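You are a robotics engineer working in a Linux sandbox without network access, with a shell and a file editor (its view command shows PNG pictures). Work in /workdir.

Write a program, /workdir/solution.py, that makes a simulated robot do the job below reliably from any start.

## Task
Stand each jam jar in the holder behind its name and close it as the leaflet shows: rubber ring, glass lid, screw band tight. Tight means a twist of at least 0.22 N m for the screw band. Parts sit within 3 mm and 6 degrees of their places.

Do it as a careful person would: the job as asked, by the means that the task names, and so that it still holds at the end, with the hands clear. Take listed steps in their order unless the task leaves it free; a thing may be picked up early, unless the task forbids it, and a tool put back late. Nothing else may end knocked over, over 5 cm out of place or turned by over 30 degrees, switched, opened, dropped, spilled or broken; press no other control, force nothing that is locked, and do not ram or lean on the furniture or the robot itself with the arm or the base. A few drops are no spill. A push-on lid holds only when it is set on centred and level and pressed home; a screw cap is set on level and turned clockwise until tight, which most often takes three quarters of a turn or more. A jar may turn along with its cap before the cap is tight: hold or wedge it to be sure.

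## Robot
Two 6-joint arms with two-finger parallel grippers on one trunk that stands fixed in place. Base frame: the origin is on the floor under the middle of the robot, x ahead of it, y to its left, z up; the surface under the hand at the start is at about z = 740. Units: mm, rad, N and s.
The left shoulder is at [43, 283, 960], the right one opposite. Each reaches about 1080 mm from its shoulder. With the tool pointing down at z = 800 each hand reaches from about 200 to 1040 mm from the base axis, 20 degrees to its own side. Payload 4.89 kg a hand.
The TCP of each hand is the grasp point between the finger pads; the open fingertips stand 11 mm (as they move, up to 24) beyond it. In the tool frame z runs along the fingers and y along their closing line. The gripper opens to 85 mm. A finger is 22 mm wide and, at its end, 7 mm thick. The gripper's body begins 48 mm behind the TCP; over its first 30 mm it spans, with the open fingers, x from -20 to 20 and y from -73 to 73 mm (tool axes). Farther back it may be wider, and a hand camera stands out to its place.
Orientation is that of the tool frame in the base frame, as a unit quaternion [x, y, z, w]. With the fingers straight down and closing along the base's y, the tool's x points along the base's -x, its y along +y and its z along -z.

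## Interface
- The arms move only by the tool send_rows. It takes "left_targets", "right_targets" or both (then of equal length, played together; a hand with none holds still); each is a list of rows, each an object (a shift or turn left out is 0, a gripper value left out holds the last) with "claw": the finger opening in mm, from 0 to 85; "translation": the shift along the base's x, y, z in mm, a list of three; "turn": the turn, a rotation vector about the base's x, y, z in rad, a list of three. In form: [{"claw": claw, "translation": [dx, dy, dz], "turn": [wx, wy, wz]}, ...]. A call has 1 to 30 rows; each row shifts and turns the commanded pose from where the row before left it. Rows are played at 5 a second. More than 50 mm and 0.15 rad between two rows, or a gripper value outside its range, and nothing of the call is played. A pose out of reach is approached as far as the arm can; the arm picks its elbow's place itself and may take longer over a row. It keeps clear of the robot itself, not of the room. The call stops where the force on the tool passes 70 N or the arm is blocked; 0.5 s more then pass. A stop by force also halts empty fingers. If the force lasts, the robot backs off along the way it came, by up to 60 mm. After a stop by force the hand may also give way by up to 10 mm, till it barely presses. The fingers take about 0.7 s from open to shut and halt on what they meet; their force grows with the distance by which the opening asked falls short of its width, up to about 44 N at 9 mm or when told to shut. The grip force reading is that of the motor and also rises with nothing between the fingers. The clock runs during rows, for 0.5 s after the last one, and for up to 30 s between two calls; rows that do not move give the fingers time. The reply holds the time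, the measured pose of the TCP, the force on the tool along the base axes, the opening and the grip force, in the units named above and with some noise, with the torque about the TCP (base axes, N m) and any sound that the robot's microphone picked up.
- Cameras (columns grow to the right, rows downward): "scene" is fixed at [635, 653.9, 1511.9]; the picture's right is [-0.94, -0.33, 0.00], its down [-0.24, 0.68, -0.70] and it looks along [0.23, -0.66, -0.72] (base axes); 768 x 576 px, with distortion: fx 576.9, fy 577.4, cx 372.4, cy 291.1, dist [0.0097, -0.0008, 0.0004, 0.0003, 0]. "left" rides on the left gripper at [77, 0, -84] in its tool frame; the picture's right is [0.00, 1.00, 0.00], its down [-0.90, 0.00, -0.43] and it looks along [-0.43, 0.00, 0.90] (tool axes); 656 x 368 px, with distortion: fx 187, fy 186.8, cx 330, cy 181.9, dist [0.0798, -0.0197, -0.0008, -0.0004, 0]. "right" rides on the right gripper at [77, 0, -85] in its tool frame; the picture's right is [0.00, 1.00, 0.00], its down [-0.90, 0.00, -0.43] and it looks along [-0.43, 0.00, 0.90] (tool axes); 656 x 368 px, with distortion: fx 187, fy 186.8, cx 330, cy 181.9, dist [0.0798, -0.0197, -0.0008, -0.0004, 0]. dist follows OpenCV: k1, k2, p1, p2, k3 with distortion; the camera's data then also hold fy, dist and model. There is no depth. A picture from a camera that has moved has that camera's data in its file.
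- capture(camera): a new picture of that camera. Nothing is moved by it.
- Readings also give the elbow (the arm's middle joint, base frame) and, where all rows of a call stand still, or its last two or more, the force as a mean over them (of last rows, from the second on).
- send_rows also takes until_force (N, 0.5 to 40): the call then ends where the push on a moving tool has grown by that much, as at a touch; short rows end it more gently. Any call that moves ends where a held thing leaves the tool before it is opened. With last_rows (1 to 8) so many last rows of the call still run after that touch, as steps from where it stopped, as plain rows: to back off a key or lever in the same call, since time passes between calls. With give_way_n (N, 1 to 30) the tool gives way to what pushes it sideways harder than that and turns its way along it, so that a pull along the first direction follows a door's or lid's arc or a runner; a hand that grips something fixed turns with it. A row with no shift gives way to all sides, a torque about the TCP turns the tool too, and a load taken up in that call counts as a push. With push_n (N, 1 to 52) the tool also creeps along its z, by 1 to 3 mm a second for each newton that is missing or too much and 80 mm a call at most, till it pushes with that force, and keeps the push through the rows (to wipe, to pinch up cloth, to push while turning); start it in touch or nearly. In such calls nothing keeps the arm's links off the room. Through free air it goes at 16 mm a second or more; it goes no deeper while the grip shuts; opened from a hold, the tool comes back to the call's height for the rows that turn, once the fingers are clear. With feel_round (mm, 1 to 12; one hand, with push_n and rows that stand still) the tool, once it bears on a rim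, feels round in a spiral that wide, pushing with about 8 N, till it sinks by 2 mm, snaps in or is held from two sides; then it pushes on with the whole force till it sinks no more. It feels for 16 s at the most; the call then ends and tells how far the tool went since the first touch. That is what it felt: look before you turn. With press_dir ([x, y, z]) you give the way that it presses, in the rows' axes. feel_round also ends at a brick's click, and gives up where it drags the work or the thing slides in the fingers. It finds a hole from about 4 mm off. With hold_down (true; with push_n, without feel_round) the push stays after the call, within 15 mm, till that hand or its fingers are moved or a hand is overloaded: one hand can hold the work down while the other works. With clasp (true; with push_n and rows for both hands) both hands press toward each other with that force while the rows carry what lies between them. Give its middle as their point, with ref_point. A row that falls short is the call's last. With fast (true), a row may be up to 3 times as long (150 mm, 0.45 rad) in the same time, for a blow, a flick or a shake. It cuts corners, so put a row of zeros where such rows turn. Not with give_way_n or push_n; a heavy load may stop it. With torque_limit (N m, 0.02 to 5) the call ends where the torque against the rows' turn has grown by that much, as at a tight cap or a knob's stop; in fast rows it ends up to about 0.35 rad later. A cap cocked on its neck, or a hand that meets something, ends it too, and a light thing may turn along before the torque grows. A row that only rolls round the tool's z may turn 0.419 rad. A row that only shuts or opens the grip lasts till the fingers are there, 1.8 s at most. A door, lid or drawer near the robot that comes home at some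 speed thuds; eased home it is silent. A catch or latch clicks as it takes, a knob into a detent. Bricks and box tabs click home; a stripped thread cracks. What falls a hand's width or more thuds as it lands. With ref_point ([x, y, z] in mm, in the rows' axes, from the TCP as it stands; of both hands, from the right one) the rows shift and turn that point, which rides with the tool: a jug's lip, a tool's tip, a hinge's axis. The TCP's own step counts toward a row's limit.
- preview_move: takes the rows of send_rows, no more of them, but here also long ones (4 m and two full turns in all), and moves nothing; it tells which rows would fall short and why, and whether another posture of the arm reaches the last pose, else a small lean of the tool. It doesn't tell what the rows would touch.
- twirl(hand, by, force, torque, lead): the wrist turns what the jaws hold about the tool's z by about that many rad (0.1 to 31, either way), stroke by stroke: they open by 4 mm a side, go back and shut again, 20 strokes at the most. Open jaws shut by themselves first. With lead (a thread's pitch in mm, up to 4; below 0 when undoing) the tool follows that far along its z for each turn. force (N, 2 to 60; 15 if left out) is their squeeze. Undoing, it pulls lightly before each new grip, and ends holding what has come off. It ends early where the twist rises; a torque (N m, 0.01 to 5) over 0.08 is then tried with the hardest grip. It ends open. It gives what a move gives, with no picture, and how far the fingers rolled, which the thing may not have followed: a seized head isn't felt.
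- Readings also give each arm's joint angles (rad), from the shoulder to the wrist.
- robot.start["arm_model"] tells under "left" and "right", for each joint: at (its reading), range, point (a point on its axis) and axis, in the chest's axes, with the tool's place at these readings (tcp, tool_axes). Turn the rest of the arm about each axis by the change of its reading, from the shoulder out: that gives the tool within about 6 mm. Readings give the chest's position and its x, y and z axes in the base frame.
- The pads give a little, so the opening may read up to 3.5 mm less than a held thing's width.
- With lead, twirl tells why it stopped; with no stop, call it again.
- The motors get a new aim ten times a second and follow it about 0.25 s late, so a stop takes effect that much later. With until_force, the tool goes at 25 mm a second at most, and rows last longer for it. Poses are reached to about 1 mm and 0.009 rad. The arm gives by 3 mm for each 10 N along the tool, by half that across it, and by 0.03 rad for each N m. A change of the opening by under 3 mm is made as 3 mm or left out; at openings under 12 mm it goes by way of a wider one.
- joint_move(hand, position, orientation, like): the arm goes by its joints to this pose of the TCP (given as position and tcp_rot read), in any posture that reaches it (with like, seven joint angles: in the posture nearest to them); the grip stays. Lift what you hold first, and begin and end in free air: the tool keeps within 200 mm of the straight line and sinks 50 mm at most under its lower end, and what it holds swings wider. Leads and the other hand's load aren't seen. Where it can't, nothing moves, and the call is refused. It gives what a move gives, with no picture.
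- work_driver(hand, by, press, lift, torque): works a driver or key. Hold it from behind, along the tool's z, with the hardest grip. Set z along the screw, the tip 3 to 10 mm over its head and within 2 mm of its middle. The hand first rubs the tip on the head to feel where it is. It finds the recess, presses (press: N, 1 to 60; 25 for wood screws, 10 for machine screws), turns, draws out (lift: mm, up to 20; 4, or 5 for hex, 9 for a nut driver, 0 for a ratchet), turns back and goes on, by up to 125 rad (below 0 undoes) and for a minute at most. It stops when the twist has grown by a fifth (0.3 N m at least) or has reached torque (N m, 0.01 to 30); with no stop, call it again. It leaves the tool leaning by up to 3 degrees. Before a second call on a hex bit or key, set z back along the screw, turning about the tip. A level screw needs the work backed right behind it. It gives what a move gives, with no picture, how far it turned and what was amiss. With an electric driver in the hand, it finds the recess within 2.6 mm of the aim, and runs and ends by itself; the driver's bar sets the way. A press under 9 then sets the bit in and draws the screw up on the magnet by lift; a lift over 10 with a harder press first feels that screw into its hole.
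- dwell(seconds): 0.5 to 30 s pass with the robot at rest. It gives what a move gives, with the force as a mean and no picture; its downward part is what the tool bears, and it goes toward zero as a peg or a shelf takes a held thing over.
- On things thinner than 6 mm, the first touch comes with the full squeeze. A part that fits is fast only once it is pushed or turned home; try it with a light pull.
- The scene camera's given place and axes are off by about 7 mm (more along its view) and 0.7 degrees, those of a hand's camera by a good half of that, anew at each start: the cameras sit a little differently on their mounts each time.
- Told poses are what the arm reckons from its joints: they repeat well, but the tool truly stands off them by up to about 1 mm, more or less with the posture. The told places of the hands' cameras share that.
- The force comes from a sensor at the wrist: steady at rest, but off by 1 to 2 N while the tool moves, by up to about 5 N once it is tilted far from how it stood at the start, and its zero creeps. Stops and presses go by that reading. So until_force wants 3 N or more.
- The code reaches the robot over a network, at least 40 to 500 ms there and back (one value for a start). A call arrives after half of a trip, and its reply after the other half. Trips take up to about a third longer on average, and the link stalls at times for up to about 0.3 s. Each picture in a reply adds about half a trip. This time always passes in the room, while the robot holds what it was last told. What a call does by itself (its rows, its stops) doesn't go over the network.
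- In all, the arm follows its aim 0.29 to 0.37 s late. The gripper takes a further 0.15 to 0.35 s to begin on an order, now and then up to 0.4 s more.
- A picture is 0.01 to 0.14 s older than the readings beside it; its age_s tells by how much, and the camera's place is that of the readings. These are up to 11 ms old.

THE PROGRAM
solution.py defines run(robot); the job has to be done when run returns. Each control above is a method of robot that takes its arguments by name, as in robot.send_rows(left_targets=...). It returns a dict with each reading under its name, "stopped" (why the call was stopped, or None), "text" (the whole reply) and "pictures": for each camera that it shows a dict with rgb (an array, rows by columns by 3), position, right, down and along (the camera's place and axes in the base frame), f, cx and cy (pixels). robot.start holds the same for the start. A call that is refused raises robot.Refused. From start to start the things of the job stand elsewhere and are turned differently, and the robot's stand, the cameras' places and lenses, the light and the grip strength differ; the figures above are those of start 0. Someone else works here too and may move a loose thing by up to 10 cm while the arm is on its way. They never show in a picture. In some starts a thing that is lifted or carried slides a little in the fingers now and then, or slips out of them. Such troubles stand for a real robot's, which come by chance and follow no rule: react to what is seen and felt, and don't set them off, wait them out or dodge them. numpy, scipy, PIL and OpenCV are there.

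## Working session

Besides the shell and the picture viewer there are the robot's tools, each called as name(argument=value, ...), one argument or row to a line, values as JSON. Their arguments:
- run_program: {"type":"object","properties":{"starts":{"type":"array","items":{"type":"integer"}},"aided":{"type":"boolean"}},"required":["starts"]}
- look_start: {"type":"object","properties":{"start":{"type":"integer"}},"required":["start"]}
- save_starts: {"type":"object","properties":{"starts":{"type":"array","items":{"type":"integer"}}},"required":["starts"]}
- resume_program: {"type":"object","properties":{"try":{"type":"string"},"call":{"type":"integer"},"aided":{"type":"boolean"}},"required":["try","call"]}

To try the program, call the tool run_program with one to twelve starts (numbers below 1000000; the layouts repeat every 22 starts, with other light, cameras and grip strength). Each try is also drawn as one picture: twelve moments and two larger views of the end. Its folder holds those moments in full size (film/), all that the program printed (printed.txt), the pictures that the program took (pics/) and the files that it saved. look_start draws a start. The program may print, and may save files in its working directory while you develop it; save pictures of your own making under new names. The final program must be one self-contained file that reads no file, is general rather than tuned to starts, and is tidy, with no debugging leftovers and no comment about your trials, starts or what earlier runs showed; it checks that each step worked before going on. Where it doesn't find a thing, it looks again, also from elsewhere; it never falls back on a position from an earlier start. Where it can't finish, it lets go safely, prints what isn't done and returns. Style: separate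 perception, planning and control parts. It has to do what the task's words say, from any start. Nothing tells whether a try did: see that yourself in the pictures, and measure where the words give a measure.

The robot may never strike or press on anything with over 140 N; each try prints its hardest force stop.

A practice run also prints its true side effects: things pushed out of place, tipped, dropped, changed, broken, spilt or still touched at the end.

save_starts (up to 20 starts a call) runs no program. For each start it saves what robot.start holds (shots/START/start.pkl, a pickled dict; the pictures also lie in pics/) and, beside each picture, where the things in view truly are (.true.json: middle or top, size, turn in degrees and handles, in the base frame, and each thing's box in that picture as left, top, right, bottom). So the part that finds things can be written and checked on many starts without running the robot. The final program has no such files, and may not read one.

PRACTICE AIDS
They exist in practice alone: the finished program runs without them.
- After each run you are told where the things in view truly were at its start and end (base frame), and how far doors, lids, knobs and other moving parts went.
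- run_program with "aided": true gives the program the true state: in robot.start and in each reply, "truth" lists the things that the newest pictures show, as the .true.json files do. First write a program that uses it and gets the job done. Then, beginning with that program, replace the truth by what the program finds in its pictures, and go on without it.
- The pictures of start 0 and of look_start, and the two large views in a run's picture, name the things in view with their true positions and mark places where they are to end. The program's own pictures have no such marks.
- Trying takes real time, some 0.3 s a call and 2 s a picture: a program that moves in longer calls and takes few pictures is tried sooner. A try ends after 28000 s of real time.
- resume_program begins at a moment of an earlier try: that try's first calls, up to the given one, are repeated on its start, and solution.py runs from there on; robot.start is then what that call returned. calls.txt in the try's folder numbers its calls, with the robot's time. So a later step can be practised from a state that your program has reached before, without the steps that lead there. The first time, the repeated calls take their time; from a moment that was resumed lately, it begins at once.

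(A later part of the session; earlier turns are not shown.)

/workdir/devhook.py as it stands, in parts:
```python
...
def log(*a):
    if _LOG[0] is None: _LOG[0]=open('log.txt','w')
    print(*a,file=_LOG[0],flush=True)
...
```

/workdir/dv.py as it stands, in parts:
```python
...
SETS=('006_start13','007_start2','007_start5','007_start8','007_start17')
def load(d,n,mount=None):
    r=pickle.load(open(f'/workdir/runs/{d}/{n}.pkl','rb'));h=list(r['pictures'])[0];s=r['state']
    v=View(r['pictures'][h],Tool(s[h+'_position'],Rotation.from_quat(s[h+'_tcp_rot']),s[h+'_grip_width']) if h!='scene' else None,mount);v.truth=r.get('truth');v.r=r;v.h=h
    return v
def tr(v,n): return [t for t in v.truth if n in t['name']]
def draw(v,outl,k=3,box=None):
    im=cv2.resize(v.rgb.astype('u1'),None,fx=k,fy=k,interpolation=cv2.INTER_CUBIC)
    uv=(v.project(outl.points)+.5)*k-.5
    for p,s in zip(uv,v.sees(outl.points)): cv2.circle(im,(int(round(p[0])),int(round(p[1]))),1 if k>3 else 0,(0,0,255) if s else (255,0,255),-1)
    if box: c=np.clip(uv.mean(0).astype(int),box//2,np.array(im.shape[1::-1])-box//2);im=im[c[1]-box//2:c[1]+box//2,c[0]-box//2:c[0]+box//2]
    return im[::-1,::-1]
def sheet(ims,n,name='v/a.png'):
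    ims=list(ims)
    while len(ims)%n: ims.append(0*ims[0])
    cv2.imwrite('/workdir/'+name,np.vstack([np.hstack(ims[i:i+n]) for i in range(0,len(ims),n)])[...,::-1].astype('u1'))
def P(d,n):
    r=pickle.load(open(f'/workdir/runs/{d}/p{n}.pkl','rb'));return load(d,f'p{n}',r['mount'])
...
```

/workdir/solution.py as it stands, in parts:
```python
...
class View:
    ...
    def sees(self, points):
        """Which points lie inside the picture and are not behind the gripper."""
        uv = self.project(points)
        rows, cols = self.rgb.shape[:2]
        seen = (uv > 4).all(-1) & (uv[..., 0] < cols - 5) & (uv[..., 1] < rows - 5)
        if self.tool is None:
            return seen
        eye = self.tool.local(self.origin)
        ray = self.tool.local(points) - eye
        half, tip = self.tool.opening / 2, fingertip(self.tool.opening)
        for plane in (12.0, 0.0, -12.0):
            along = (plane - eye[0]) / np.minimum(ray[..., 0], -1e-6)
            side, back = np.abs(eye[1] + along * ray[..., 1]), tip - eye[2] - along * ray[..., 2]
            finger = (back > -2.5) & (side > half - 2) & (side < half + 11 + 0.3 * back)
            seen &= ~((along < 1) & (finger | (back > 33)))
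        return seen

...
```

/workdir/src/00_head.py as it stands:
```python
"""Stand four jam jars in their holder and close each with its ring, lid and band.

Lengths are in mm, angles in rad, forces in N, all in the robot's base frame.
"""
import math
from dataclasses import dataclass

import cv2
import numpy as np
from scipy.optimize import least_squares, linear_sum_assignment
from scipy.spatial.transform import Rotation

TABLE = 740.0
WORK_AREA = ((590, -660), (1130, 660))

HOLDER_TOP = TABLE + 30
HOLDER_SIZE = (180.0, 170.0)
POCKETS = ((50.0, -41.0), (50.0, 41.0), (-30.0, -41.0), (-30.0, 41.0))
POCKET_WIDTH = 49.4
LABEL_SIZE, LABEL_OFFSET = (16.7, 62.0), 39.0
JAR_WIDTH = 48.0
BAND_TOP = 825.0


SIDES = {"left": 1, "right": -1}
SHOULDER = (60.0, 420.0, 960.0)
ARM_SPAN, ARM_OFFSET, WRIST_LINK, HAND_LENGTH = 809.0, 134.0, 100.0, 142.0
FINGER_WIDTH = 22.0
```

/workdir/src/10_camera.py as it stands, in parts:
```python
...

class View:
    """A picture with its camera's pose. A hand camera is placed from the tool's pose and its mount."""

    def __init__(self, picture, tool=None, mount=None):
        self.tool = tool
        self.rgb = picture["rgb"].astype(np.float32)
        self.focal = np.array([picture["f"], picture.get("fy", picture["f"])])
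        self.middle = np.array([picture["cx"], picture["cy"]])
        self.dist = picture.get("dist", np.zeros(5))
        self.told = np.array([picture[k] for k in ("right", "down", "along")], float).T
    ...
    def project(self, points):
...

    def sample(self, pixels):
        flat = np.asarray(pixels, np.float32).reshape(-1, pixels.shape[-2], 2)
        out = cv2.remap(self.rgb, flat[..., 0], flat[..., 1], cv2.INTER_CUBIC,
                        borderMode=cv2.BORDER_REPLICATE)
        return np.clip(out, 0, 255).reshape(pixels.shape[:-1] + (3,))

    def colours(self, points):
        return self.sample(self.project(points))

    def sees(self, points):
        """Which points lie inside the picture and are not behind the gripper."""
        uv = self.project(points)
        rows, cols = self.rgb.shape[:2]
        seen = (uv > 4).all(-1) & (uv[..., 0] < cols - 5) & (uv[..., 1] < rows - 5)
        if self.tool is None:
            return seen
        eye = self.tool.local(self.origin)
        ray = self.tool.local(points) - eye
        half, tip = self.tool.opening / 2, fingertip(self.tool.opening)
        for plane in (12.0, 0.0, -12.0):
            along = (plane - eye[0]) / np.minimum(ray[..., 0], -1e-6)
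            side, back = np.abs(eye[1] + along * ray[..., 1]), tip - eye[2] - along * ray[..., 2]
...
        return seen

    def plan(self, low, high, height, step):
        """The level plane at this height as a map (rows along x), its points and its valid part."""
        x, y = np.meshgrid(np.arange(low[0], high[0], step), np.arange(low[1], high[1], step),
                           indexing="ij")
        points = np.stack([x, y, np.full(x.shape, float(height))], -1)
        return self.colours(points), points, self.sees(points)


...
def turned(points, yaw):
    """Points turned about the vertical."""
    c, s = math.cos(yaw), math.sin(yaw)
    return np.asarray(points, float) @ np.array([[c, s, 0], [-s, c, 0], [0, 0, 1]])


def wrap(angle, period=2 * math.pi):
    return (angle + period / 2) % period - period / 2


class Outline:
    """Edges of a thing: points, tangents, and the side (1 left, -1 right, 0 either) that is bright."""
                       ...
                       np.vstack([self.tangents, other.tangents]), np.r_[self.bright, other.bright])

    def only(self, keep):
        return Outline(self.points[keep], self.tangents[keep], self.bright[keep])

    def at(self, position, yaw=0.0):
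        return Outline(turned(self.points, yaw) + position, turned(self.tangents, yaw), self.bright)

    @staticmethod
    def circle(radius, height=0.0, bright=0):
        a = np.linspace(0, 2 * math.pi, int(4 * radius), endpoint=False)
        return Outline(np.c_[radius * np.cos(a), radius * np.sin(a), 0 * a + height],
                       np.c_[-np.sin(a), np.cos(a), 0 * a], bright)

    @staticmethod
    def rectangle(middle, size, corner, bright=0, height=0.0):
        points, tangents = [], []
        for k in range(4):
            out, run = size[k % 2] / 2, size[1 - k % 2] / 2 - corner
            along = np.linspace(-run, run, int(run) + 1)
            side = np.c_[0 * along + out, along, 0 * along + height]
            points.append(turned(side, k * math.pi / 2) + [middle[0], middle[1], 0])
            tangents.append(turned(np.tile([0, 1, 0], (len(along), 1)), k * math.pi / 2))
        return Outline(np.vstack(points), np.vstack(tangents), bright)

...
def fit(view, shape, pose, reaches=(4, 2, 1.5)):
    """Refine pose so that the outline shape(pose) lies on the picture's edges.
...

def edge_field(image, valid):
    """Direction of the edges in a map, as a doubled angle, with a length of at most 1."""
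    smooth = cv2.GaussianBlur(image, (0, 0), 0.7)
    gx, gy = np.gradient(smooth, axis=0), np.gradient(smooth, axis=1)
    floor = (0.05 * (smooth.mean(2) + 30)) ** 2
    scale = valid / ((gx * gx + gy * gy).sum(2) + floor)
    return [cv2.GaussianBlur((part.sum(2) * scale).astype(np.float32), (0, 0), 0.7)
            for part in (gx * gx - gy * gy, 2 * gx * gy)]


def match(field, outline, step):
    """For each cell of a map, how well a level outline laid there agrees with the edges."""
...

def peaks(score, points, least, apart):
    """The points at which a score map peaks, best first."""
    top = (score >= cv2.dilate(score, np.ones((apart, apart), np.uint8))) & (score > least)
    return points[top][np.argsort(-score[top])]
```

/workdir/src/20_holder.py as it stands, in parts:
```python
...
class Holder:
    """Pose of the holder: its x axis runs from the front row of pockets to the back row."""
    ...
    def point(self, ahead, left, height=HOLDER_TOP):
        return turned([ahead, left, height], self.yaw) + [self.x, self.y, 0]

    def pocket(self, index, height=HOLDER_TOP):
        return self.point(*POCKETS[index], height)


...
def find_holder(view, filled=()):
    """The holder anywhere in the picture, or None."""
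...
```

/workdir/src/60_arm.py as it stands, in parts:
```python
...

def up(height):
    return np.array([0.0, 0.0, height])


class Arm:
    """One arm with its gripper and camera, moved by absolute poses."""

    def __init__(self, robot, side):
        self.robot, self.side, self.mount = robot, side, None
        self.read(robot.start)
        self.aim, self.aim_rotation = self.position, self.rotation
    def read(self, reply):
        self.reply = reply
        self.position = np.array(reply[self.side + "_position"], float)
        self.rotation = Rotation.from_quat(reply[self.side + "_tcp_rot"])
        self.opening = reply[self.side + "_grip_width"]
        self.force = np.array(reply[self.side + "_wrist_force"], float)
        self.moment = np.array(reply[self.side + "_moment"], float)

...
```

```bash
cd /workdir
python3 - <<'E'
s=open('src/10_camera.py').read()
old=s[s.index("            finger = (back > -2.5)"):s.index("        return seen\n\n    def plan")]
new='''            inner = half - 2 - np.maximum(back - 36, 0) * max(half - 10, 0) / 34
            outer = np.where(back > 33, 85, half + 11 + 0.3 * back)
            seen &= ~((along < 1) & (((back > -2.5) & (side > inner) & (side < outer)) | (back > 68)))
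'''
open('src/10_camera.py','w').write(s.replace(old,new))
E
cat > t5.py <<'E'
from dv import *
ims=[]
ns=[int(l.split()[0][1:]) for l in open('runs/009_start1/log.txt') if ' pic ' in l];print(ns)
for n in ns:
    v=P('009_start1',n)
    if abs(v.tool.opening-48)<1 and 865<v.tool.position[2]<900 and len(ims)<4 and v.tool.position[0]<800:
        t=min(tr(v,'jam jar'),key=lambda t:np.linalg.norm(np.array(t['centre'])-v.tool.position));c=np.array(t['centre'])-[0,0,31];print(n,c,v.tool.position,v.tool.rotation.as_euler('ZYX',degrees=True))
        o=Outline.circle(13.6,62)+Outline.circle(21.2,60)+Outline.rectangle((0,0),(48,48),5,0,0)+Outline.rectangle((0,0),(44,44),5,0,40)
        ims.append(draw(v,o.at(c),5,700))
v=load('006_start13','sl');u,w=np.meshgrid(np.arange(560,1100,4.),np.arange(-100,700,4.));pts=np.stack([u,w,0*u+760],-1).reshape(-1,3)
sheet(ims,2)
cv2.imwrite('v/b.png',draw(v,Outline(pts,pts),2)[...,::-1])
E
python3 t5.py
```

```text
[3, 11, 13, 15, 17, 19, 21, 23, 27, 29, 31, 33, 35, 37, 41, 46, 48, 50, 56, 60, 62, 67, 69, 71, 80, 85, 87, 91, 93, 95, 104, 108, 110, 115, 117, 119, 124, 128]
50 [738. -30. 830.] [737.6 -30.6 879. ] [-179.66    0.8  -179.88]
71 [735.  52. 830.] [735.8  51.4 878.3] [-179.43    0.11 -179.77]
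95 [657. -30. 830.] [657.1 -30.3 878.3] [ 180.     -0.46 -179.89]
119 [656.  52. 830.] [657.3  51.7 877.5] [180.   0. 180.]
```

View /workdir/v/a.png

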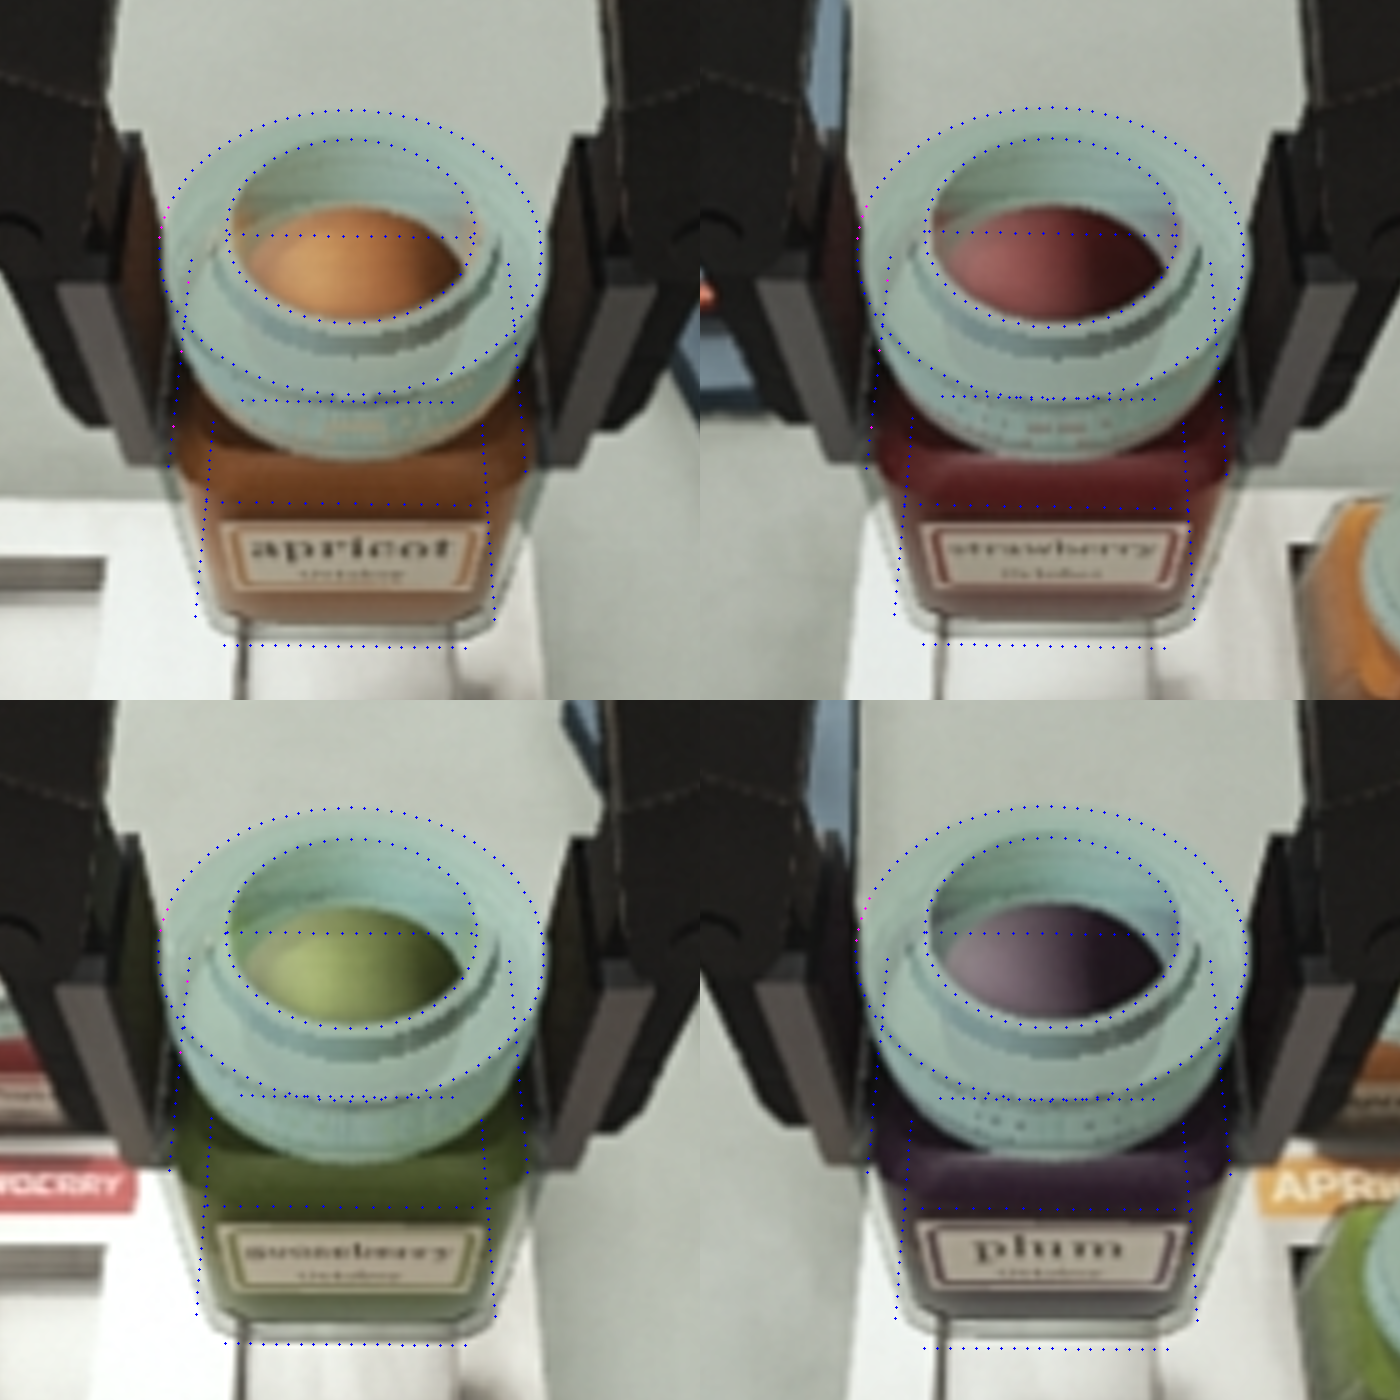

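View /workdir/v/b.png

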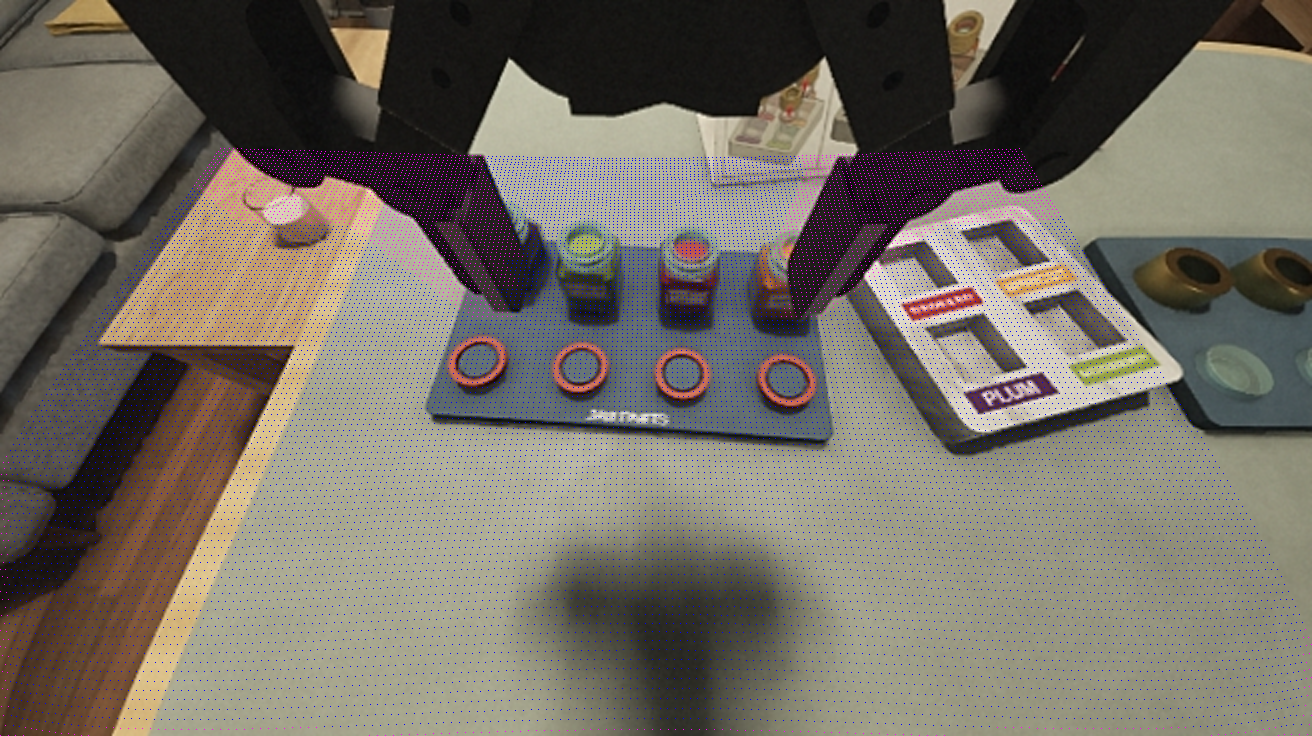

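```bash
cd /workdir && cat > t5.py <<'E'
from dv import *
M=pickle.load(open('mounts.pkl','rb'))
def wall(eye,radius,low,high,hollow):
    top,foot=Outline.circle(radius,high),Outline.circle(radius,low)
    facing=top.points[:,:2]@eye[:2]>radius**2
    if not hollow: return top.only(~facing)+foot.only(facing)
    through=foot.points+(eye-foot.points)*(high-low)/(eye[2]-low)
    return top.only(facing)+foot.only(np.hypot(through[:,0],through[:,1])<radius)
# jar dims from in-hand and close-up views: fit (x,y) + params
V=[]
for n in (48,50,69,71,93,95,117,119):
    v=P('009_start1',n);t=min(tr(v,'jam jar'),key=lambda t:np.linalg.norm(np.array(t['centre'])-v.tool.position));V.append((v,np.array(t['centre'])-[0,0,31.]))
for d in SETS:
    for k in range(4):
        v=load(d,f'jar{k}',M[(d,'l')][0]);t=min(tr(v,'jam jar'),key=lambda t:np.linalg.norm(np.array(t['centre'][:2])-v.tool.position[:2]));V.append((v,np.array(t['centre'])-[0,0,31.]))
def off(v,c,mk,p0):
    return fit(v,lambda p:mk(p[0]).at(c),[p0],(3,2))
for name,mk,p0 in [
 ('neck foot z',lambda e,z:Outline.circle(21.4,z).only(Outline.circle(21.4).points[:,0]<-8),47),
 ('rim far z',lambda e,z:Outline.circle(21.4,z).only(Outline.circle(21.4).points[:,0]>8),60),
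 ('rim near z',lambda e,z:Outline.circle(21.4,z).only(Outline.circle(21.4).points[:,0]<-8),60),
 ('mouth near z',lambda e,z:Outline.circle(13.6,z).only(Outline.circle(13.6).points[:,0]<-2),62),
 ('mouth far z',lambda e,z:Outline.circle(13.6,z).only(Outline.circle(13.6).points[:,0]>2),62),
 ('jam far z',lambda e,z:Outline.circle(13.6,z).only(Outline.circle(13.6).points[:,0]>6),48)]:
    r=np.array([np.r_[off(v,c,lambda z:mk(None,z),p0)] for v,c in V]);print(name,'hand',np.median(r[:8],0),r[:8,0].std().round(2),'near',np.median(r[8:],0),r[8:,0].std().round(2))
ims=[]
for v,c in V[1:8:2]:
    y,z=np.meshgrid(np.arange(30,-30,-.2),np.arange(50,-10,-.2));ims.append(v.colours(np.stack([0*y-24,y,z],-1)+c))
sheet(ims,4)
E
python3 t5.py
```

```text
neck foot z hand [48.99  0.72] 0.42 near [50.36  0.7 ] 0.96
rim far z hand [59.85  0.62] 0.29 near [59.96  0.8 ] 0.55
rim near z hand [60.05  0.75] 0.31 near [60.74  0.86] 0.86
mouth near z hand [62.71  0.68] 0.29 near [62.61  0.72] 1.75
mouth far z hand [62.49  0.64] 0.28 near [61.85  0.92] 0.46
jam far z hand [48.  0.] 0.99 near [52.44  1.  ] 0.58
```

View /workdir/v/a.png

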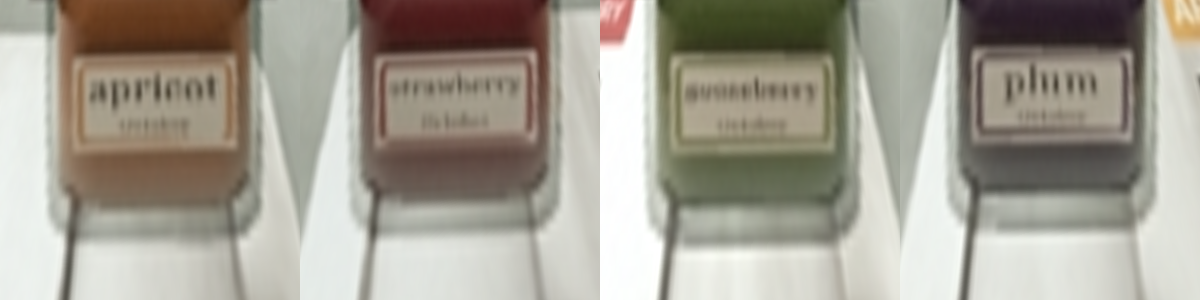

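```bash
cd /workdir && python3 - <<'E'
s=open('src/10_camera.py').read()
s=s.replace('''    def sample(self, pixels):
        flat = np.asarray(pixels, np.float32).reshape(-1, pixels.shape[-2], 2)
        out = cv2.remap(self.rgb, flat[..., 0], flat[..., 1], cv2.INTER_CUBIC,
                        borderMode=cv2.BORDER_REPLICATE)
        return np.clip(out, 0, 255).reshape(pixels.shape[:-1] + (3,))
''','''    def sample(self, pixels):
        return np.clip(resample(self.rgb, pixels), 0, 255)
''')
s=s.replace('''class View:
''','''def resample(image, pixels):
    flat = np.asarray(pixels, np.float32).reshape(-1, pixels.shape[-2], 2)
    out = cv2.remap(image, flat[..., 0], flat[..., 1], cv2.INTER_CUBIC, borderMode=cv2.BORDER_REPLICATE)
    return out.reshape(pixels.shape[:-1] + image.shape[2:])


class View:
''')
s=s.replace('''    def colours(self, points):
''','''    @cached_property
    def edges(self):
        return np.dstack(edge_field(self.rgb, 1.0, 0.4))

    def colours(self, points):
''')
s=s.replace("def edge_field(image, valid):","def edge_field(image, valid, blur=0.7):").replace("(image, (0, 0), 0.7)","(image, (0, 0), blur)").replace("(0, 0), 0.7)\n            for part","(0, 0), blur)\n            for part")
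s=s.replace('''def peaks(''','''def agreement(view, outline, shifts=np.zeros((1, 3))):
    """For each of these small shifts, how well the outline agrees with the picture's edges."""
    outline = outline.only(view.sees(outline.points))
    if len(outline.points) < 12:
        return np.zeros(len(shifts))
    du, dv = (view.project(outline.points + 0.5 * outline.tangents) - view.project(outline.points)).T
    wanted = np.c_[du * du - dv * dv, -2 * du * dv] / (du * du + dv * dv + 1e-9)[:, None]
    return (resample(view.edges, view.project(outline.points + shifts[:, None])) * wanted).sum(2).mean(1)


def grid(xs=(0,), ys=(0,), zs=(0,)):
    return np.stack(np.meshgrid(xs, ys, zs), -1).reshape(-1, 3).astype(float)


def peaks(''')
s=s.replace('''    @staticmethod
    def rectangle(''','''    @staticmethod
    def line(start, end):
        start, end = np.array(start, float), np.array(end, float)
        length = np.linalg.norm(end - start)
        points = np.linspace(start, end, int(length / 1.5) + 1)
        return Outline(points, np.tile((end - start) / length, (len(points), 1)))

    @staticmethod
    def rectangle(''')
s=s.replace('''    @staticmethod
    def circle(''','''    def pitched(self, angle):
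        turn = Rotation.from_euler("y", angle)
        return Outline(turn.apply(self.points), turn.apply(self.tangents), self.bright)

    @staticmethod
    def circle(''')
open('src/10_camera.py','w').write(s)
s=open('src/00_head.py').read()
s=s.replace("from dataclasses import dataclass\n","from dataclasses import dataclass\nfrom functools import cached_property\n")
s=s.replace("HOLDER_TOP = TABLE + 30","MAT_TOP = TABLE + 12\nHOLDER_TOP = TABLE + 30")
open('src/00_head.py','w').write(s)
E
cat > src/30_parts.py <<'E'
@dataclass(frozen=True)
class Kind:
    """A kind of part. Heights count from its underside (a lid's: of its disc)."""
    name: str
    side: str       # the hand on whose side it is laid out
    radius: float   # of its top face
    hole: float
    height: float   # of its top face
    width: float    # between the fingers
    rests: tuple    # heights on which it may lie, the usual one first
    seat: float     # height at which it belongs in the holder


JAR = Kind("jar", "left", 21.4, 13.6, 60.0, 48.0, (MAT_TOP, TABLE), MAT_TOP)
RING = Kind("rubber ring", "left", 21.2, 16.35, 4.0, 42.2, (MAT_TOP + 8, MAT_TOP, TABLE, HOLDER_TOP),
            JAR.seat + 60)
LID = Kind("glass lid", "right", 21.1, 0.0, 7.5, 42.2, (MAT_TOP, MAT_TOP + 6, TABLE + 6, HOLDER_TOP + 6),
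           JAR.seat + 64)
BAND = Kind("screw band", "right", 23.9, 14.6, 20.7, 49.5, (MAT_TOP, TABLE, HOLDER_TOP), JAR.seat + 53)


@dataclass
class Part:
    kind: Kind
    position: np.ndarray
    share: float = 1.0
    hue: float = 0.0
    yaw: float = 0.0


def facing(eye, radius, height):
    """The near and the far arc of a circle, as seen from the eye."""
    circle = Outline.circle(radius, height)
    near = circle.points[:, :2] @ eye[:2] > radius ** 2
    return circle.only(near), circle.only(~near)


def floor_arc(eye, radius, low, high):
    """What shows of a hole's lower edge through its upper one."""
    circle = Outline.circle(radius, low)
    through = circle.points + (eye - circle.points) * (high - low) / (eye[2] - low)
    return circle.only(np.hypot(through[:, 0], through[:, 1]) < radius)


def top_face(kind):
    outline = Outline.circle(kind.radius, kind.height)
    return outline + Outline.circle(kind.hole, kind.height) if kind.hole else outline


def part_outline(kind, eye, held=False):
    """The edges that a part shows to an eye, whose place is given from the part's underside."""
    if kind is JAR:
        return (Outline.circle(kind.radius, kind.height) + Outline.circle(kind.hole, 62.3)
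                + floor_arc(eye, kind.hole, 52.4, 62.3) + facing(eye, 20.6, 48)[0])
    if kind is BAND and not held:
        return top_face(kind)
    outline = facing(eye, kind.radius, kind.height)[1] + facing(eye, kind.width / 2, 0)[0]
    if kind.hole:
        low = max(kind.height - 4, 0) if kind is RING else kind.height - 1.5
        outline += facing(eye, kind.hole, kind.height)[0] + floor_arc(eye, kind.hole, low, kind.height)
    return outline


def hue_of(colours):
    """The hue of the most colourful third of these samples, as an angle."""
    red, green, blue = np.reshape(colours, (-1, 3)).T
    chroma = (red - (green + blue) / 2 + 0.866j * (green - blue)) / (red + green + blue + 60)
    return float(np.angle(chroma[np.abs(chroma) >= np.percentile(np.abs(chroma), 67)].sum()))


def ring_colour(view, position, radius, height):
    return np.median(view.colours(Outline.circle(radius, height).points + position), axis=0) + 1


def looks_like(view, kind, position):
    """Whether the colours of the top face and of its middle are those of this kind."""
    red, green, blue = face = ring_colour(view, position, 19.0, kind.height)
    core = ring_colour(view, position, 6.0, kind.height - 4)
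    glare = face.min() > 215
    if kind is RING:
        return red > 1.35 * green and core[0] < 1.25 * core[1]
    if kind is BAND:
        return (glare or blue < 0.8 * green < 0.92 * red < 1.5 * green) and core.sum() < 0.75 * face.sum()
    glass = glare or (red < 1.08 * green and blue > 0.75 * green)
    tinted = np.ptp(core / face) > 0.22 * np.max(core / face)
    return glass and (tinted if kind is JAR else not tinted and core.sum() > 0.8 * face.sum())


def measure(view, kind, position, spread):
    """The part that lies within about spread of this position, at the same height."""
    outline = part_outline(kind, view.origin - position).at(position)
    steps = np.arange(-spread, spread + 0.1, 0.5)
    shifts = grid(steps, steps)
    start = shifts[agreement(view, outline, shifts).argmax()]
    shift, share = fit(view, lambda pose: outline.at([*pose, 0]), start[:2], (2, 1.5))
    part = Part(kind, position + [*shift, 0], share)
    if kind is JAR:
        rings = [Outline.circle(radius, height).points for radius, height in ((4, 55), (8, 55), (21, 40))]
        part.hue = hue_of(view.colours(np.vstack(rings) + part.position))
    return part


def find_parts(view, kind, rests):
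    """All parts of this kind that the picture shows on these heights, the clearest first."""
    step, found = 1.5, []
    low = np.maximum(WORK_AREA[0], view.origin[:2] - [200, 300])
    high = np.minimum(WORK_AREA[1], view.origin[:2] + [300, 300])
    for rest in rests:
        image, points, valid = view.plan(low, high, rest + kind.height, step)
        score = match(edge_field(image, valid), top_face(kind), step)
        for peak in peaks(score, points, 0.2, 15)[:10]:
            part = measure(view, kind, peak - up(kind.height), 1.5)
            if part.share > 0.5 and looks_like(view, kind, part.position):
                found.append(part)
    found.sort(key=lambda part: -part.share - 0.15 * (part.position[2] == kind.rests[0]))
    return [part for index, part in enumerate(found)
            if all(distance(part.position, other.position) > 30 for other in found[:index])]


def jar_body(eye):
    """The level edges on the faces that a square jar turns to the eye, and its upright outer edges."""
    lines = []
    for quarter in range(4):
        yaw = quarter * math.pi / 2
        ahead, beside = turned(eye, -yaw)[:2]
        if ahead > 34:
            lines += [Outline.line((24, -16, z), (24, 16, z)).at([0, 0, 0], yaw) for z in (3.5, 9, 20, 39.5)]
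        else:
            lines.append(Outline.line((23, -16, 44), (23, 16, 44)).at([0, 0, 0], yaw))
    return sum(lines[1:], lines[0])


def jar_yaw(view, position):
    """The turn of a standing jar, up to quarter turns."""
    yaws = np.radians(np.arange(-45, 45, 2.0))
    scores = [agreement(view, jar_body(turned(view.origin - position, -yaw)).at(position, yaw),
                        grid((-0.7, 0, 0.7))).max() for yaw in yaws]
    return float(yaws[np.argmax(scores)])


E
python3 - <<'E'
s=open('/workdir/src/60_arm.py').read()
s=s.replace('''def up(height):
    return np.array([0.0, 0.0, height])


''','')
open('/workdir/src/60_arm.py','w').write(s)
s=open('/workdir/src/10_camera.py').read()
s=s.replace('''def wrap(''','''def up(height):
    return np.array([0.0, 0.0, height])


def distance(a, b):
    """Distance as seen from above."""
    return math.hypot(a[0] - b[0], a[1] - b[1])


def wrap(''')
open('/workdir/src/10_camera.py','w').write(s)
E
cat > t6.py <<'E'
from dv import *
M=pickle.load(open('mounts.pkl','rb'))
KEY={JAR:'jam jar',RING:'ring',LID:'lid',BAND:'band'}
for d in SETS:
    for n,kinds in (('sl',(JAR,RING,LID,BAND)),('sr',(JAR,RING,LID,BAND))):
        v=load(d,n,M[(d,n[1])][0])
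        for kind in kinds:
            t0=time.time();ps=find_parts(v,kind,kind.rests);o=[]
            for p in ps:
                T=tr(v,KEY[kind]);t=min(T,key=lambda t:distance(t['centre'],p.position)) if T else None
                e=distance(t['centre'],p.position) if t else 999
                o.append(f"{'FP%s'%p.position.round() if e>20 else ''}{e:.1f}/{p.share:.2f}"+(f"/z{p.position[2]:.0f}" if p.position[2]!=kind.rests[0] else '')+(f"/{t['name'][0]}{math.degrees(p.hue):.0f}" if kind is JAR and t else ''))
            if o or (kind.side[0]==n[1]): print(d[4:],n,kind.name[:8],o,round(time.time()-t0,1))
print()
for d in SETS:
    for n,kind in [(f'jar{k}',JAR) for k in range(4)]+[('ring0',RING),('ring1',RING),('part0',LID),('part1',LID),('part2',BAND),('part3',BAND)]:
        v=load(d,n,M[(d,kind.side[0])][0]);t=min(tr(v,KEY[kind]),key=lambda t:distance(t['centre'],v.tool.position))
        c=np.r_[t['centre'][:2],kind.rests[0]];p=measure(v,kind,c+[3,-2,0],6)
        print(n,(p.position-c)[:2].round(1),round(p.share,2),*( ['' if looks_like(v,kind,p.position) else 'NOLOOK']+([t['name'][0],round(math.degrees(p.hue)),round(wrap(math.degrees(jar_yaw(v,p.position))-t['yaw'],90))] if kind is JAR else [])),end='| ')
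    print()
E
python3 t6.py
```

```text
start13 sl jar ['1.7/0.90/g66', '1.5/0.80/s4'] 0.4
start13 sl rubber r ['1.3/0.87', '1.4/0.85', '1.3/0.77', '1.2/0.73'] 0.7
start13 sl glass li ['FP[962. 280. 752.]457.5/0.54', 'FP[922. 327. 746.]495.9/0.52/z746'] 0.6
start13 sr glass li ['5.0/0.86/z746', '5.0/0.85/z758', '0.7/0.65', 'FP[ 926. -173.  758.]69.7/0.77/z758', '0.5/0.61', 'FP[795. -35. 758.]143.9/0.51/z758'] 0.6
start13 sr screw ba ['0.6/1.00', '0.7/0.97', '1.1/0.94'] 0.5
start2 sl jar ['3.9/0.88/a28', '16.1/0.73/z740/p-41', '9.9/0.51/z740/s3'] 0.4
start2 sl rubber r ['2.7/0.86', '2.8/0.84', '2.9/0.84', '4.0/0.75', 'FP[929. 295. 760.]74.6/0.55'] 0.7
start2 sl glass li ['FP[907. 372. 758.]474.3/0.59/z758'] 0.6
start2 sr glass li ['3.7/0.99/z746', '4.1/0.96/z746', '3.0/0.79', '6.6/0.68/z746', 'FP[ 974. -521.  746.]242.5/0.56/z746'] 0.6
start2 sr screw ba ['FP[ 900. -335.  752.]78.5/1.00', '2.1/0.94', '3.2/0.77'] 0.5
start5 sl jar ['2.3/0.58/z740/s4'] 0.4
start5 sl rubber r ['0.5/0.96', '0.9/0.85', '0.4/0.84', '0.9/0.75', 'FP[909. 235. 740.]82.6/0.68/z740'] 0.6
start5 sl glass li ['FP[940. 225. 752.]391.0/0.63', 'FP[915. 313. 752.]470.6/0.58', 'FP[900.  49. 758.]211.4/0.57/z758'] 0.6
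start5 sr jar ['FP[ 884. -175.  752.]314.9/0.67/a27'] 0.4
start5 sr glass li ['3.4/0.95/z746', '0.6/0.80', '0.3/0.73', '2.9/0.87/z746'] 0.6
start5 sr screw ba ['0.2/1.00', '0.3/1.00', '0.7/0.95', 'FP[ 892. -398.  752.]80.3/0.92'] 0.6
start8 sl jar ['1.4/0.88/a25', '1.2/0.81/s3'] 0.6
start8 sl rubber r ['1.1/0.89', '1.5/0.85', '1.0/0.80', '0.6/0.71'] 0.8
start8 sr glass li ['0.4/0.88', '0.8/0.86', '0.3/0.82', '0.8/0.76', 'FP[ 874. -502.  752.]166.4/0.52', 'FP[ 909. -184.  776.]58.3/0.65/z776'] 0.8
start8 sr screw ba ['0.1/1.00', '0.2/0.97', 'FP[ 943. -331.  752.]80.5/0.92', '0.7/0.85'] 0.5
start17 sl jar ['1.5/0.73/g65'] 0.5
start17 sl rubber r ['1.2/0.91', '1.4/0.88', '1.2/0.79', '1.8/0.71'] 0.7
start17 sl screw ba ['FP[801. 515. 752.]728.5/0.51'] 0.5
start17 sr glass li ['2.7/0.79', '2.6/0.75', '4.0/0.85/z746', '1.5/0.58'] 0.6
start17 sr screw ba ['3.9/1.00', '2.9/1.00', '2.2/0.95'] 0.5

jar0 [0.7 0.8] 0.96  s 5 1| jar1 [ 0.5 -0.5] 0.95  a 23 3| jar2 [0.2 0.4] 0.95  p 17 3| jar3 [0.7 0.1] 0.95  g 64 1| ring0 [0.4 0.5] 0.79 | ring1 [0.4 0.6] 0.76 | part0 [-0.4  0.7] 0.83 | part1 [-0.4  0.4] 0.85 | part2 [-0.1  1. ] 1.0 | part3 [-0.1  0.5] 1.0 | 
jar0 [0.4 2. ] 0.92  s 4 1| jar1 [0.2 1.1] 0.9  a 23 1| jar2 [0.3 2. ] 0.94  p -15 -1| jar3 [0.4 1.9] 0.9  g 66 -1| ring0 [0.5 1.5] 0.79 | ring1 [0.6 1.7] 0.82 | part0 [-0.7  1.3] 0.74 | part1 [0.  1.3] 0.65 | part2 [-0.7  1.1] 0.99 | part3 [0.2 1.2] 1.0 | 
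jar0 [0.2 0.5] 0.88  s 4 2| jar1 [ 0. -0.] 0.84  a 26 3| jar2 [0.5 0.6] 0.94  p -5 -4| jar3 [-0.4 -0.1] 0.92  g 65 4| ring0 [-0.3  0.2] 0.83 | ring1 [ 0.2 -0.2] 0.79 | part0 [0.5 0.7] 0.85 | part1 [-0.1 -0.1] 0.83 | part2 [0.2 0.1] 1.0 | part3 [0.7 0.1] 1.0 | 
jar0 [0.  0.2] 0.96  s 5 2| jar1 [0.3 0.1] 0.87  a 22 3| jar2 [ 0.3 -0.3] 0.88  p 0 2| jar3 [ 0.1 -0.3] 0.86  g 59 1| ring0 [ 0.4 -0.1] 0.85 | ring1 [ 0.2 -0.1] 0.82 | part0 [-0.2  0.9] 0.93 | part1 [ 0.1 -0.5] 0.93 | part2 [-0.   0.8] 1.0 | part3 [0.5 0.3] 0.99 | 
jar0 [-0.6  0.4] 0.94  s 4 1| jar1 [-0.4  0.5] 0.9  a 26 1| jar2 [-0.2  1.1] 0.94  p -1 -2| jar3 [0.1 1.2] 0.9  g 62 1| ring0 [-0.   1.1] 0.81 | ring1 [0.5 1.1] 0.88 | part0 [-0.9 -0.1] 0.89 | part1 [-0.2 -0.4] 0.9 | part2 [-0.3  0.7] 1.0 | part3 [0.2 0.6] 0.97 | 
```

```bash
cd /workdir && cat > t7.py <<'E'
from dv import *
M=pickle.load(open('mounts.pkl','rb'))
KEY={JAR:'jam jar',RING:'ring',LID:'lid',BAND:'band'}
for d in SETS:
    for n in ('sl','jar1'):
      v=load(d,n,M[(d,'l')][0])
      for t in tr(v,'jam jar'):
        c=np.r_[t['centre'][:2],752.]
        if v.sees(top_face(JAR).at(c).points).mean()<.8 or distance(c,v.origin)>220: continue
        p=measure(v,JAR,c,4);print(d[4:],n,t['name'][0],round(p.share,2),looks_like(v,JAR,p.position),ring_colour(v,p.position,19,60).round(),ring_colour(v,p.position,6,56).round(),[round(math.degrees(hue_of(v.colours(np.vstack([Outline.circle(r,z).points for r in rs])+p.position)))) for rs,z in (((3,6,9),56),((15,18),30))])
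print()
for d in SETS:
    for n,kind in [(f'jar{k}',JAR) for k in range(2)]+[('ring0',RING),('ring1',RING),('part0',LID),('part1',LID),('part2',BAND),('part3',BAND)]:
        v=load(d,n,M[(d,kind.side[0])][0]);t=min(tr(v,KEY[kind]),key=lambda t:distance(t['centre'],v.tool.position))
        c=np.r_[t['centre'][:2],kind.rests[0]];p=measure(v,kind,c,6);o=part_outline(kind,v.origin-p.position)
        q,sh=fit(v,lambda q:o.at(q),p.position,(2,1.5));q2,s2=fit(v,lambda q:top_face(kind).at(q),p.position,(2,1.5))
        print(n,round(q[2]-c[2],1),round(sh,2),round(q2[2]-c[2],1),round(s2,2),end='| ')
    print()
E
python3 t7.py
```

```text
start13 sl s 0.8 True [153. 164. 141.] [189.  87.  79.] [4, 4]
start13 sl g 0.91 True [152. 168. 142.] [173. 183.  93.] [65, 69]
start13 jar1 a 0.96 True [142. 156. 132.] [180. 120.  75.] [23, 23]
start13 jar1 g 0.84 True [135. 151. 119.] [157. 168.  72.] [66, 68]
start2 sl s 0.86 True [168. 180. 158.] [203.  94.  89.] [2, 5]
start2 jar1 s 0.95 True [145. 162. 143.] [197.  91.  85.] [2, 4]
start2 jar1 a 0.9 True [152. 169. 146.] [196. 133.  84.] [23, 23]
start2 jar1 g 0.82 True [139. 157. 129.] [160. 177.  77.] [68, 70]
start5 sl s 0.89 True [181. 194. 178.] [207. 111. 101.] [5, 4]
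start5 sl g 0.89 True [177. 194. 177.] [192. 202. 117.] [66, 70]
start5 jar1 a 0.84 True [176. 192. 178.] [224. 178. 119.] [28, 25]
start8 jar1 a 0.86 True [174. 178. 154.] [218. 152. 100.] [22, 22]
start8 jar1 g 0.77 True [164. 174. 144.] [188. 192.  87.] [62, 62]
start17 sl g 0.85 True [164. 178. 155.] [190. 197. 116.] [64, 68]
start17 jar1 s 0.96 True [149. 162. 142.] [178.  87.  81.] [3, 5]
start17 jar1 a 0.9 True [153. 164. 145.] [214. 162. 102.] [29, 25]
start17 jar1 g 0.79 True [142. 156. 130.] [165. 174.  78.] [65, 68]

jar0 -0.8 0.96 -1.1 0.76| jar1 -1.0 0.97 -1.3 0.72| ring0 0.3 0.78 0.8 0.97| ring1 0.1 0.75 0.7 0.97| part0 0.3 0.81 -0.1 1.0| part1 0.3 0.83 0.2 1.0| part2 -0.0 1.0 -0.0 1.0| part3 -0.5 1.0 -0.5 1.0| 
jar0 -1.0 0.93 -0.9 0.69| jar1 -1.1 0.92 0.1 0.65| ring0 -0.2 0.79 0.5 0.97| ring1 -0.1 0.83 0.5 0.93| part0 -0.9 0.64 -0.2 1.0| part1 -2.5 0.63 -1.0 1.0| part2 -0.5 0.99 -0.5 0.99| part3 -0.0 1.0 -0.0 1.0| 
jar0 -0.9 0.88 -0.6 0.58| jar1 -0.5 0.85 -0.2 0.58| ring0 0.2 0.82 0.7 0.96| ring1 -0.0 0.79 0.5 0.95| part0 -0.4 0.85 -0.7 0.96| part1 -0.3 0.83 -0.7 1.0| part2 -0.5 1.0 -0.5 1.0| part3 -0.8 1.0 -0.8 1.0| 
jar0 -1.4 0.96 -1.0 0.71| jar1 -1.8 0.89 -1.7 0.68| ring0 -0.2 0.86 0.5 0.95| ring1 -0.3 0.84 0.3 0.95| part0 -0.2 0.93 -0.4 1.0| part1 -0.1 0.93 -0.4 0.98| part2 -0.8 1.0 -0.8 1.0| part3 -0.7 0.99 -0.7 0.99| 
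jar0 -0.7 0.93 -0.9 0.68| jar1 -0.5 0.89 -0.6 0.73| ring0 0.1 0.81 0.8 0.97| ring1 0.5 0.86 1.5 0.94| part0 0.0 0.89 -0.3 0.96| part1 0.3 0.89 -0.2 0.99| part2 -0.8 1.0 -0.8 1.0| part3 -1.1 0.98 -1.1 0.98| 
```

```bash
cd /workdir && cat > t7.py <<'E'
from dv import *
M=pickle.load(open('mounts.pkl','rb'))
for d in SETS:
    for n in ('jar2','jar3','sl','sh'):
      v=load(d,n,M[(d,'l')][0])
      for t in tr(v,'plum'):
        c=np.r_[t['centre'][:2],752.]
        if v.sees(top_face(JAR).at(c).points).mean()<.8 or distance(c,v.origin)>220: continue
        p=measure(v,JAR,c,4);f=ring_colour(v,p.position,19,60);w=f/np.array([.92,1,.88]);w/=w.mean()
        print(d[4:],n,round(p.share,2),looks_like(v,JAR,p.position),f.round(),ring_colour(v,p.position,6,56).round(),[round(math.degrees(hue_of(v.colours(np.vstack([Outline.circle(r,z).points for r in rs])+p.position)/k))) for rs,z in (((3,6,9),56),((15,18),30)) for k in (1,w)])
    v=load(d,'call2',M[(d,'l')][0]);H=Holder(*M[(d,'l')][1]) if abs(M[(d,'l')][1][2])<1 else None
    H=find_holder(v)
    pts=[H.point(0,0,0)+turned(grid(a-39+np.arange(-6,7,2),b+np.arange(-28,29,2),(770,)),H.yaw) for a,b in POCKETS]
    w=np.median(v.colours(H.point(0,0,0)+turned(grid(np.arange(-70,70,4),(-3,0,3),(770,)),H.yaw)),0)
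    print('  labels',[round(math.degrees(hue_of(v.colours(p)))) for p in pts],[round(math.degrees(hue_of(v.colours(p)/w*w.mean()))) for p in pts],w)
E
python3 t7.py
```

```text
start13 jar2 0.95 True [162. 180. 154.] [69. 57. 55.] [1, -5, 21, 5]
  labels [34, 2, 68, -26] [34, 0, 72, -45] [206.85 200.53 184.02]
start2 jar2 0.93 True [164. 183. 159.] [70. 58. 61.] [-15, -15, -7, -15]
start2 jar3 0.95 True [161. 180. 157.] [114.  76. 100.] [-40, -38, -32, -31]
  labels [34, 2, 70, -24] [34, 0, 72, -45] [225.92 220.95 206.79]
start5 jar2 0.94 True [174. 189. 170.] [69. 56. 57.] [-24, -19, -8, -1]
  labels [39, 2, 69, -49] [39, 0, 72, -61] [204.9  200.87 187.92]
start8 jar2 0.87 True [183. 192. 172.] [91. 72. 73.] [-7, -6, -2, 1]
start8 jar3 0.97 True [177. 185. 164.] [134.  85. 108.] [-29, -31, -21, -22]
  labels [34, 2, 65, -28] [38, -2, 76, -60] [187.04 169.41 148.95]
start17 jar2 0.94 True [164. 177. 157.] [87. 73. 73.] [-8, -6, -3, -2]
start17 jar3 0.94 True [151. 164. 143.] [107.  63.  89.] [-36, -38, -31, -33]
  labels [35, 2, 67, -33] [36, 0, 72, -58] [205.7  197.39 182.81]
```

```bash
cd /workdir
cat > t7.py <<'E'
from dv import *
M=pickle.load(open('mounts.pkl','rb'))
for d in SETS:
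    for n in ('sl','sr'):
        v=load(d,n,M[(d,n[1])][0]);T=np.array([t['centre'] for t in tr(v,'ring' if n=='sl' else 'lid')],float);t=tr(v,'ring' if n=='sl' else 'lid')[0]
        yaw=math.radians(t['yaw']+90);c=T.mean(0)+turned([42,0,0],yaw)
        o=Outline.rectangle((0,0),(175,310),8)
        def shape(p):
            q=o.points*[p[3]/175,p[4]/310,1];return Outline(q,o.tangents,-1).at([p[0],p[1],752],p[2]/100)
        p,sh=fit(v,shape,[c[0],c[1],yaw*100,175,310],(9,6,3,2));print(d,n,len(T),turned(np.r_[p[:2]-T.mean(0)[:2],0],-yaw),p[3:],round(sh,2))
for n in (48,50,69,71,93,95,117,119):
    v=P('009_start1',n);t=min(tr(v,'jam jar'),key=lambda t:np.linalg.norm(np.array(t['centre'])-v.tool.position));c=np.array(t['centre'])-[0,0,31.]
    jam=v.colours(grid((-24,),np.arange(-14,15),np.arange(42,47))+c);lab=v.colours(grid((-24,),np.arange(-13,14),np.arange(23,37))+c)
    print(t['name'][:4],round(math.degrees(hue_of(jam))),np.median(jam,0).round(),np.median(lab,0).round(),lab.std(0).round())
E
python3 t7.py
```

```text
006_start13 sl 4 [44.48  1.31  0.  ] [186.22 309.69] 0.81
006_start13 sr 4 [43.81  0.55  0.  ] [186.16 309.38] 0.98
007_start2 sl 4 [43.19  3.2   0.  ] [185.96 309.44] 0.79
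007_start2 sr 4 [44.54  1.87  0.  ] [185.02 310.04] 0.89
007_start5 sl 4 [44.67  0.13  0.  ] [185.3 308.8] 0.7
007_start5 sr 4 [44.65 -0.61  0.  ] [184.44 309.3 ] 0.95
007_start8 sl 4 [44.79  0.32  0.  ] [185.21 309.48] 0.84
007_start8 sr 4 [43.85 -0.71  0.  ] [185.95 309.19] 0.91
007_start17 sl 4 [45.    1.49  0.  ] [185.13 309.28] 0.84
007_start17 sr 4 [44.57  1.34  0.  ] [185.73 309.21] 0.98
apri 24 [100.  62.  35.] [131. 121. 106.] [18. 18. 19.]
apri 23 [95. 55. 28.] [159. 147. 126.] [19. 18. 17.]
stra 6 [65. 37. 33.] [142. 129. 117.] [17. 21. 19.]
stra 1 [71. 28. 26.] [156. 145. 130.] [13. 15. 14.]
goos 73 [59. 64. 36.] [123. 118. 105.] [13. 13. 13.]
goos 73 [57. 65. 32.] [162. 155. 132.] [15. 15. 14.]
plum 9 [48. 40. 42.] [122. 117. 106.] [19. 19. 18.]
plum -44 [42. 30. 37.] [159. 151. 136.] [21. 22. 20.]
```

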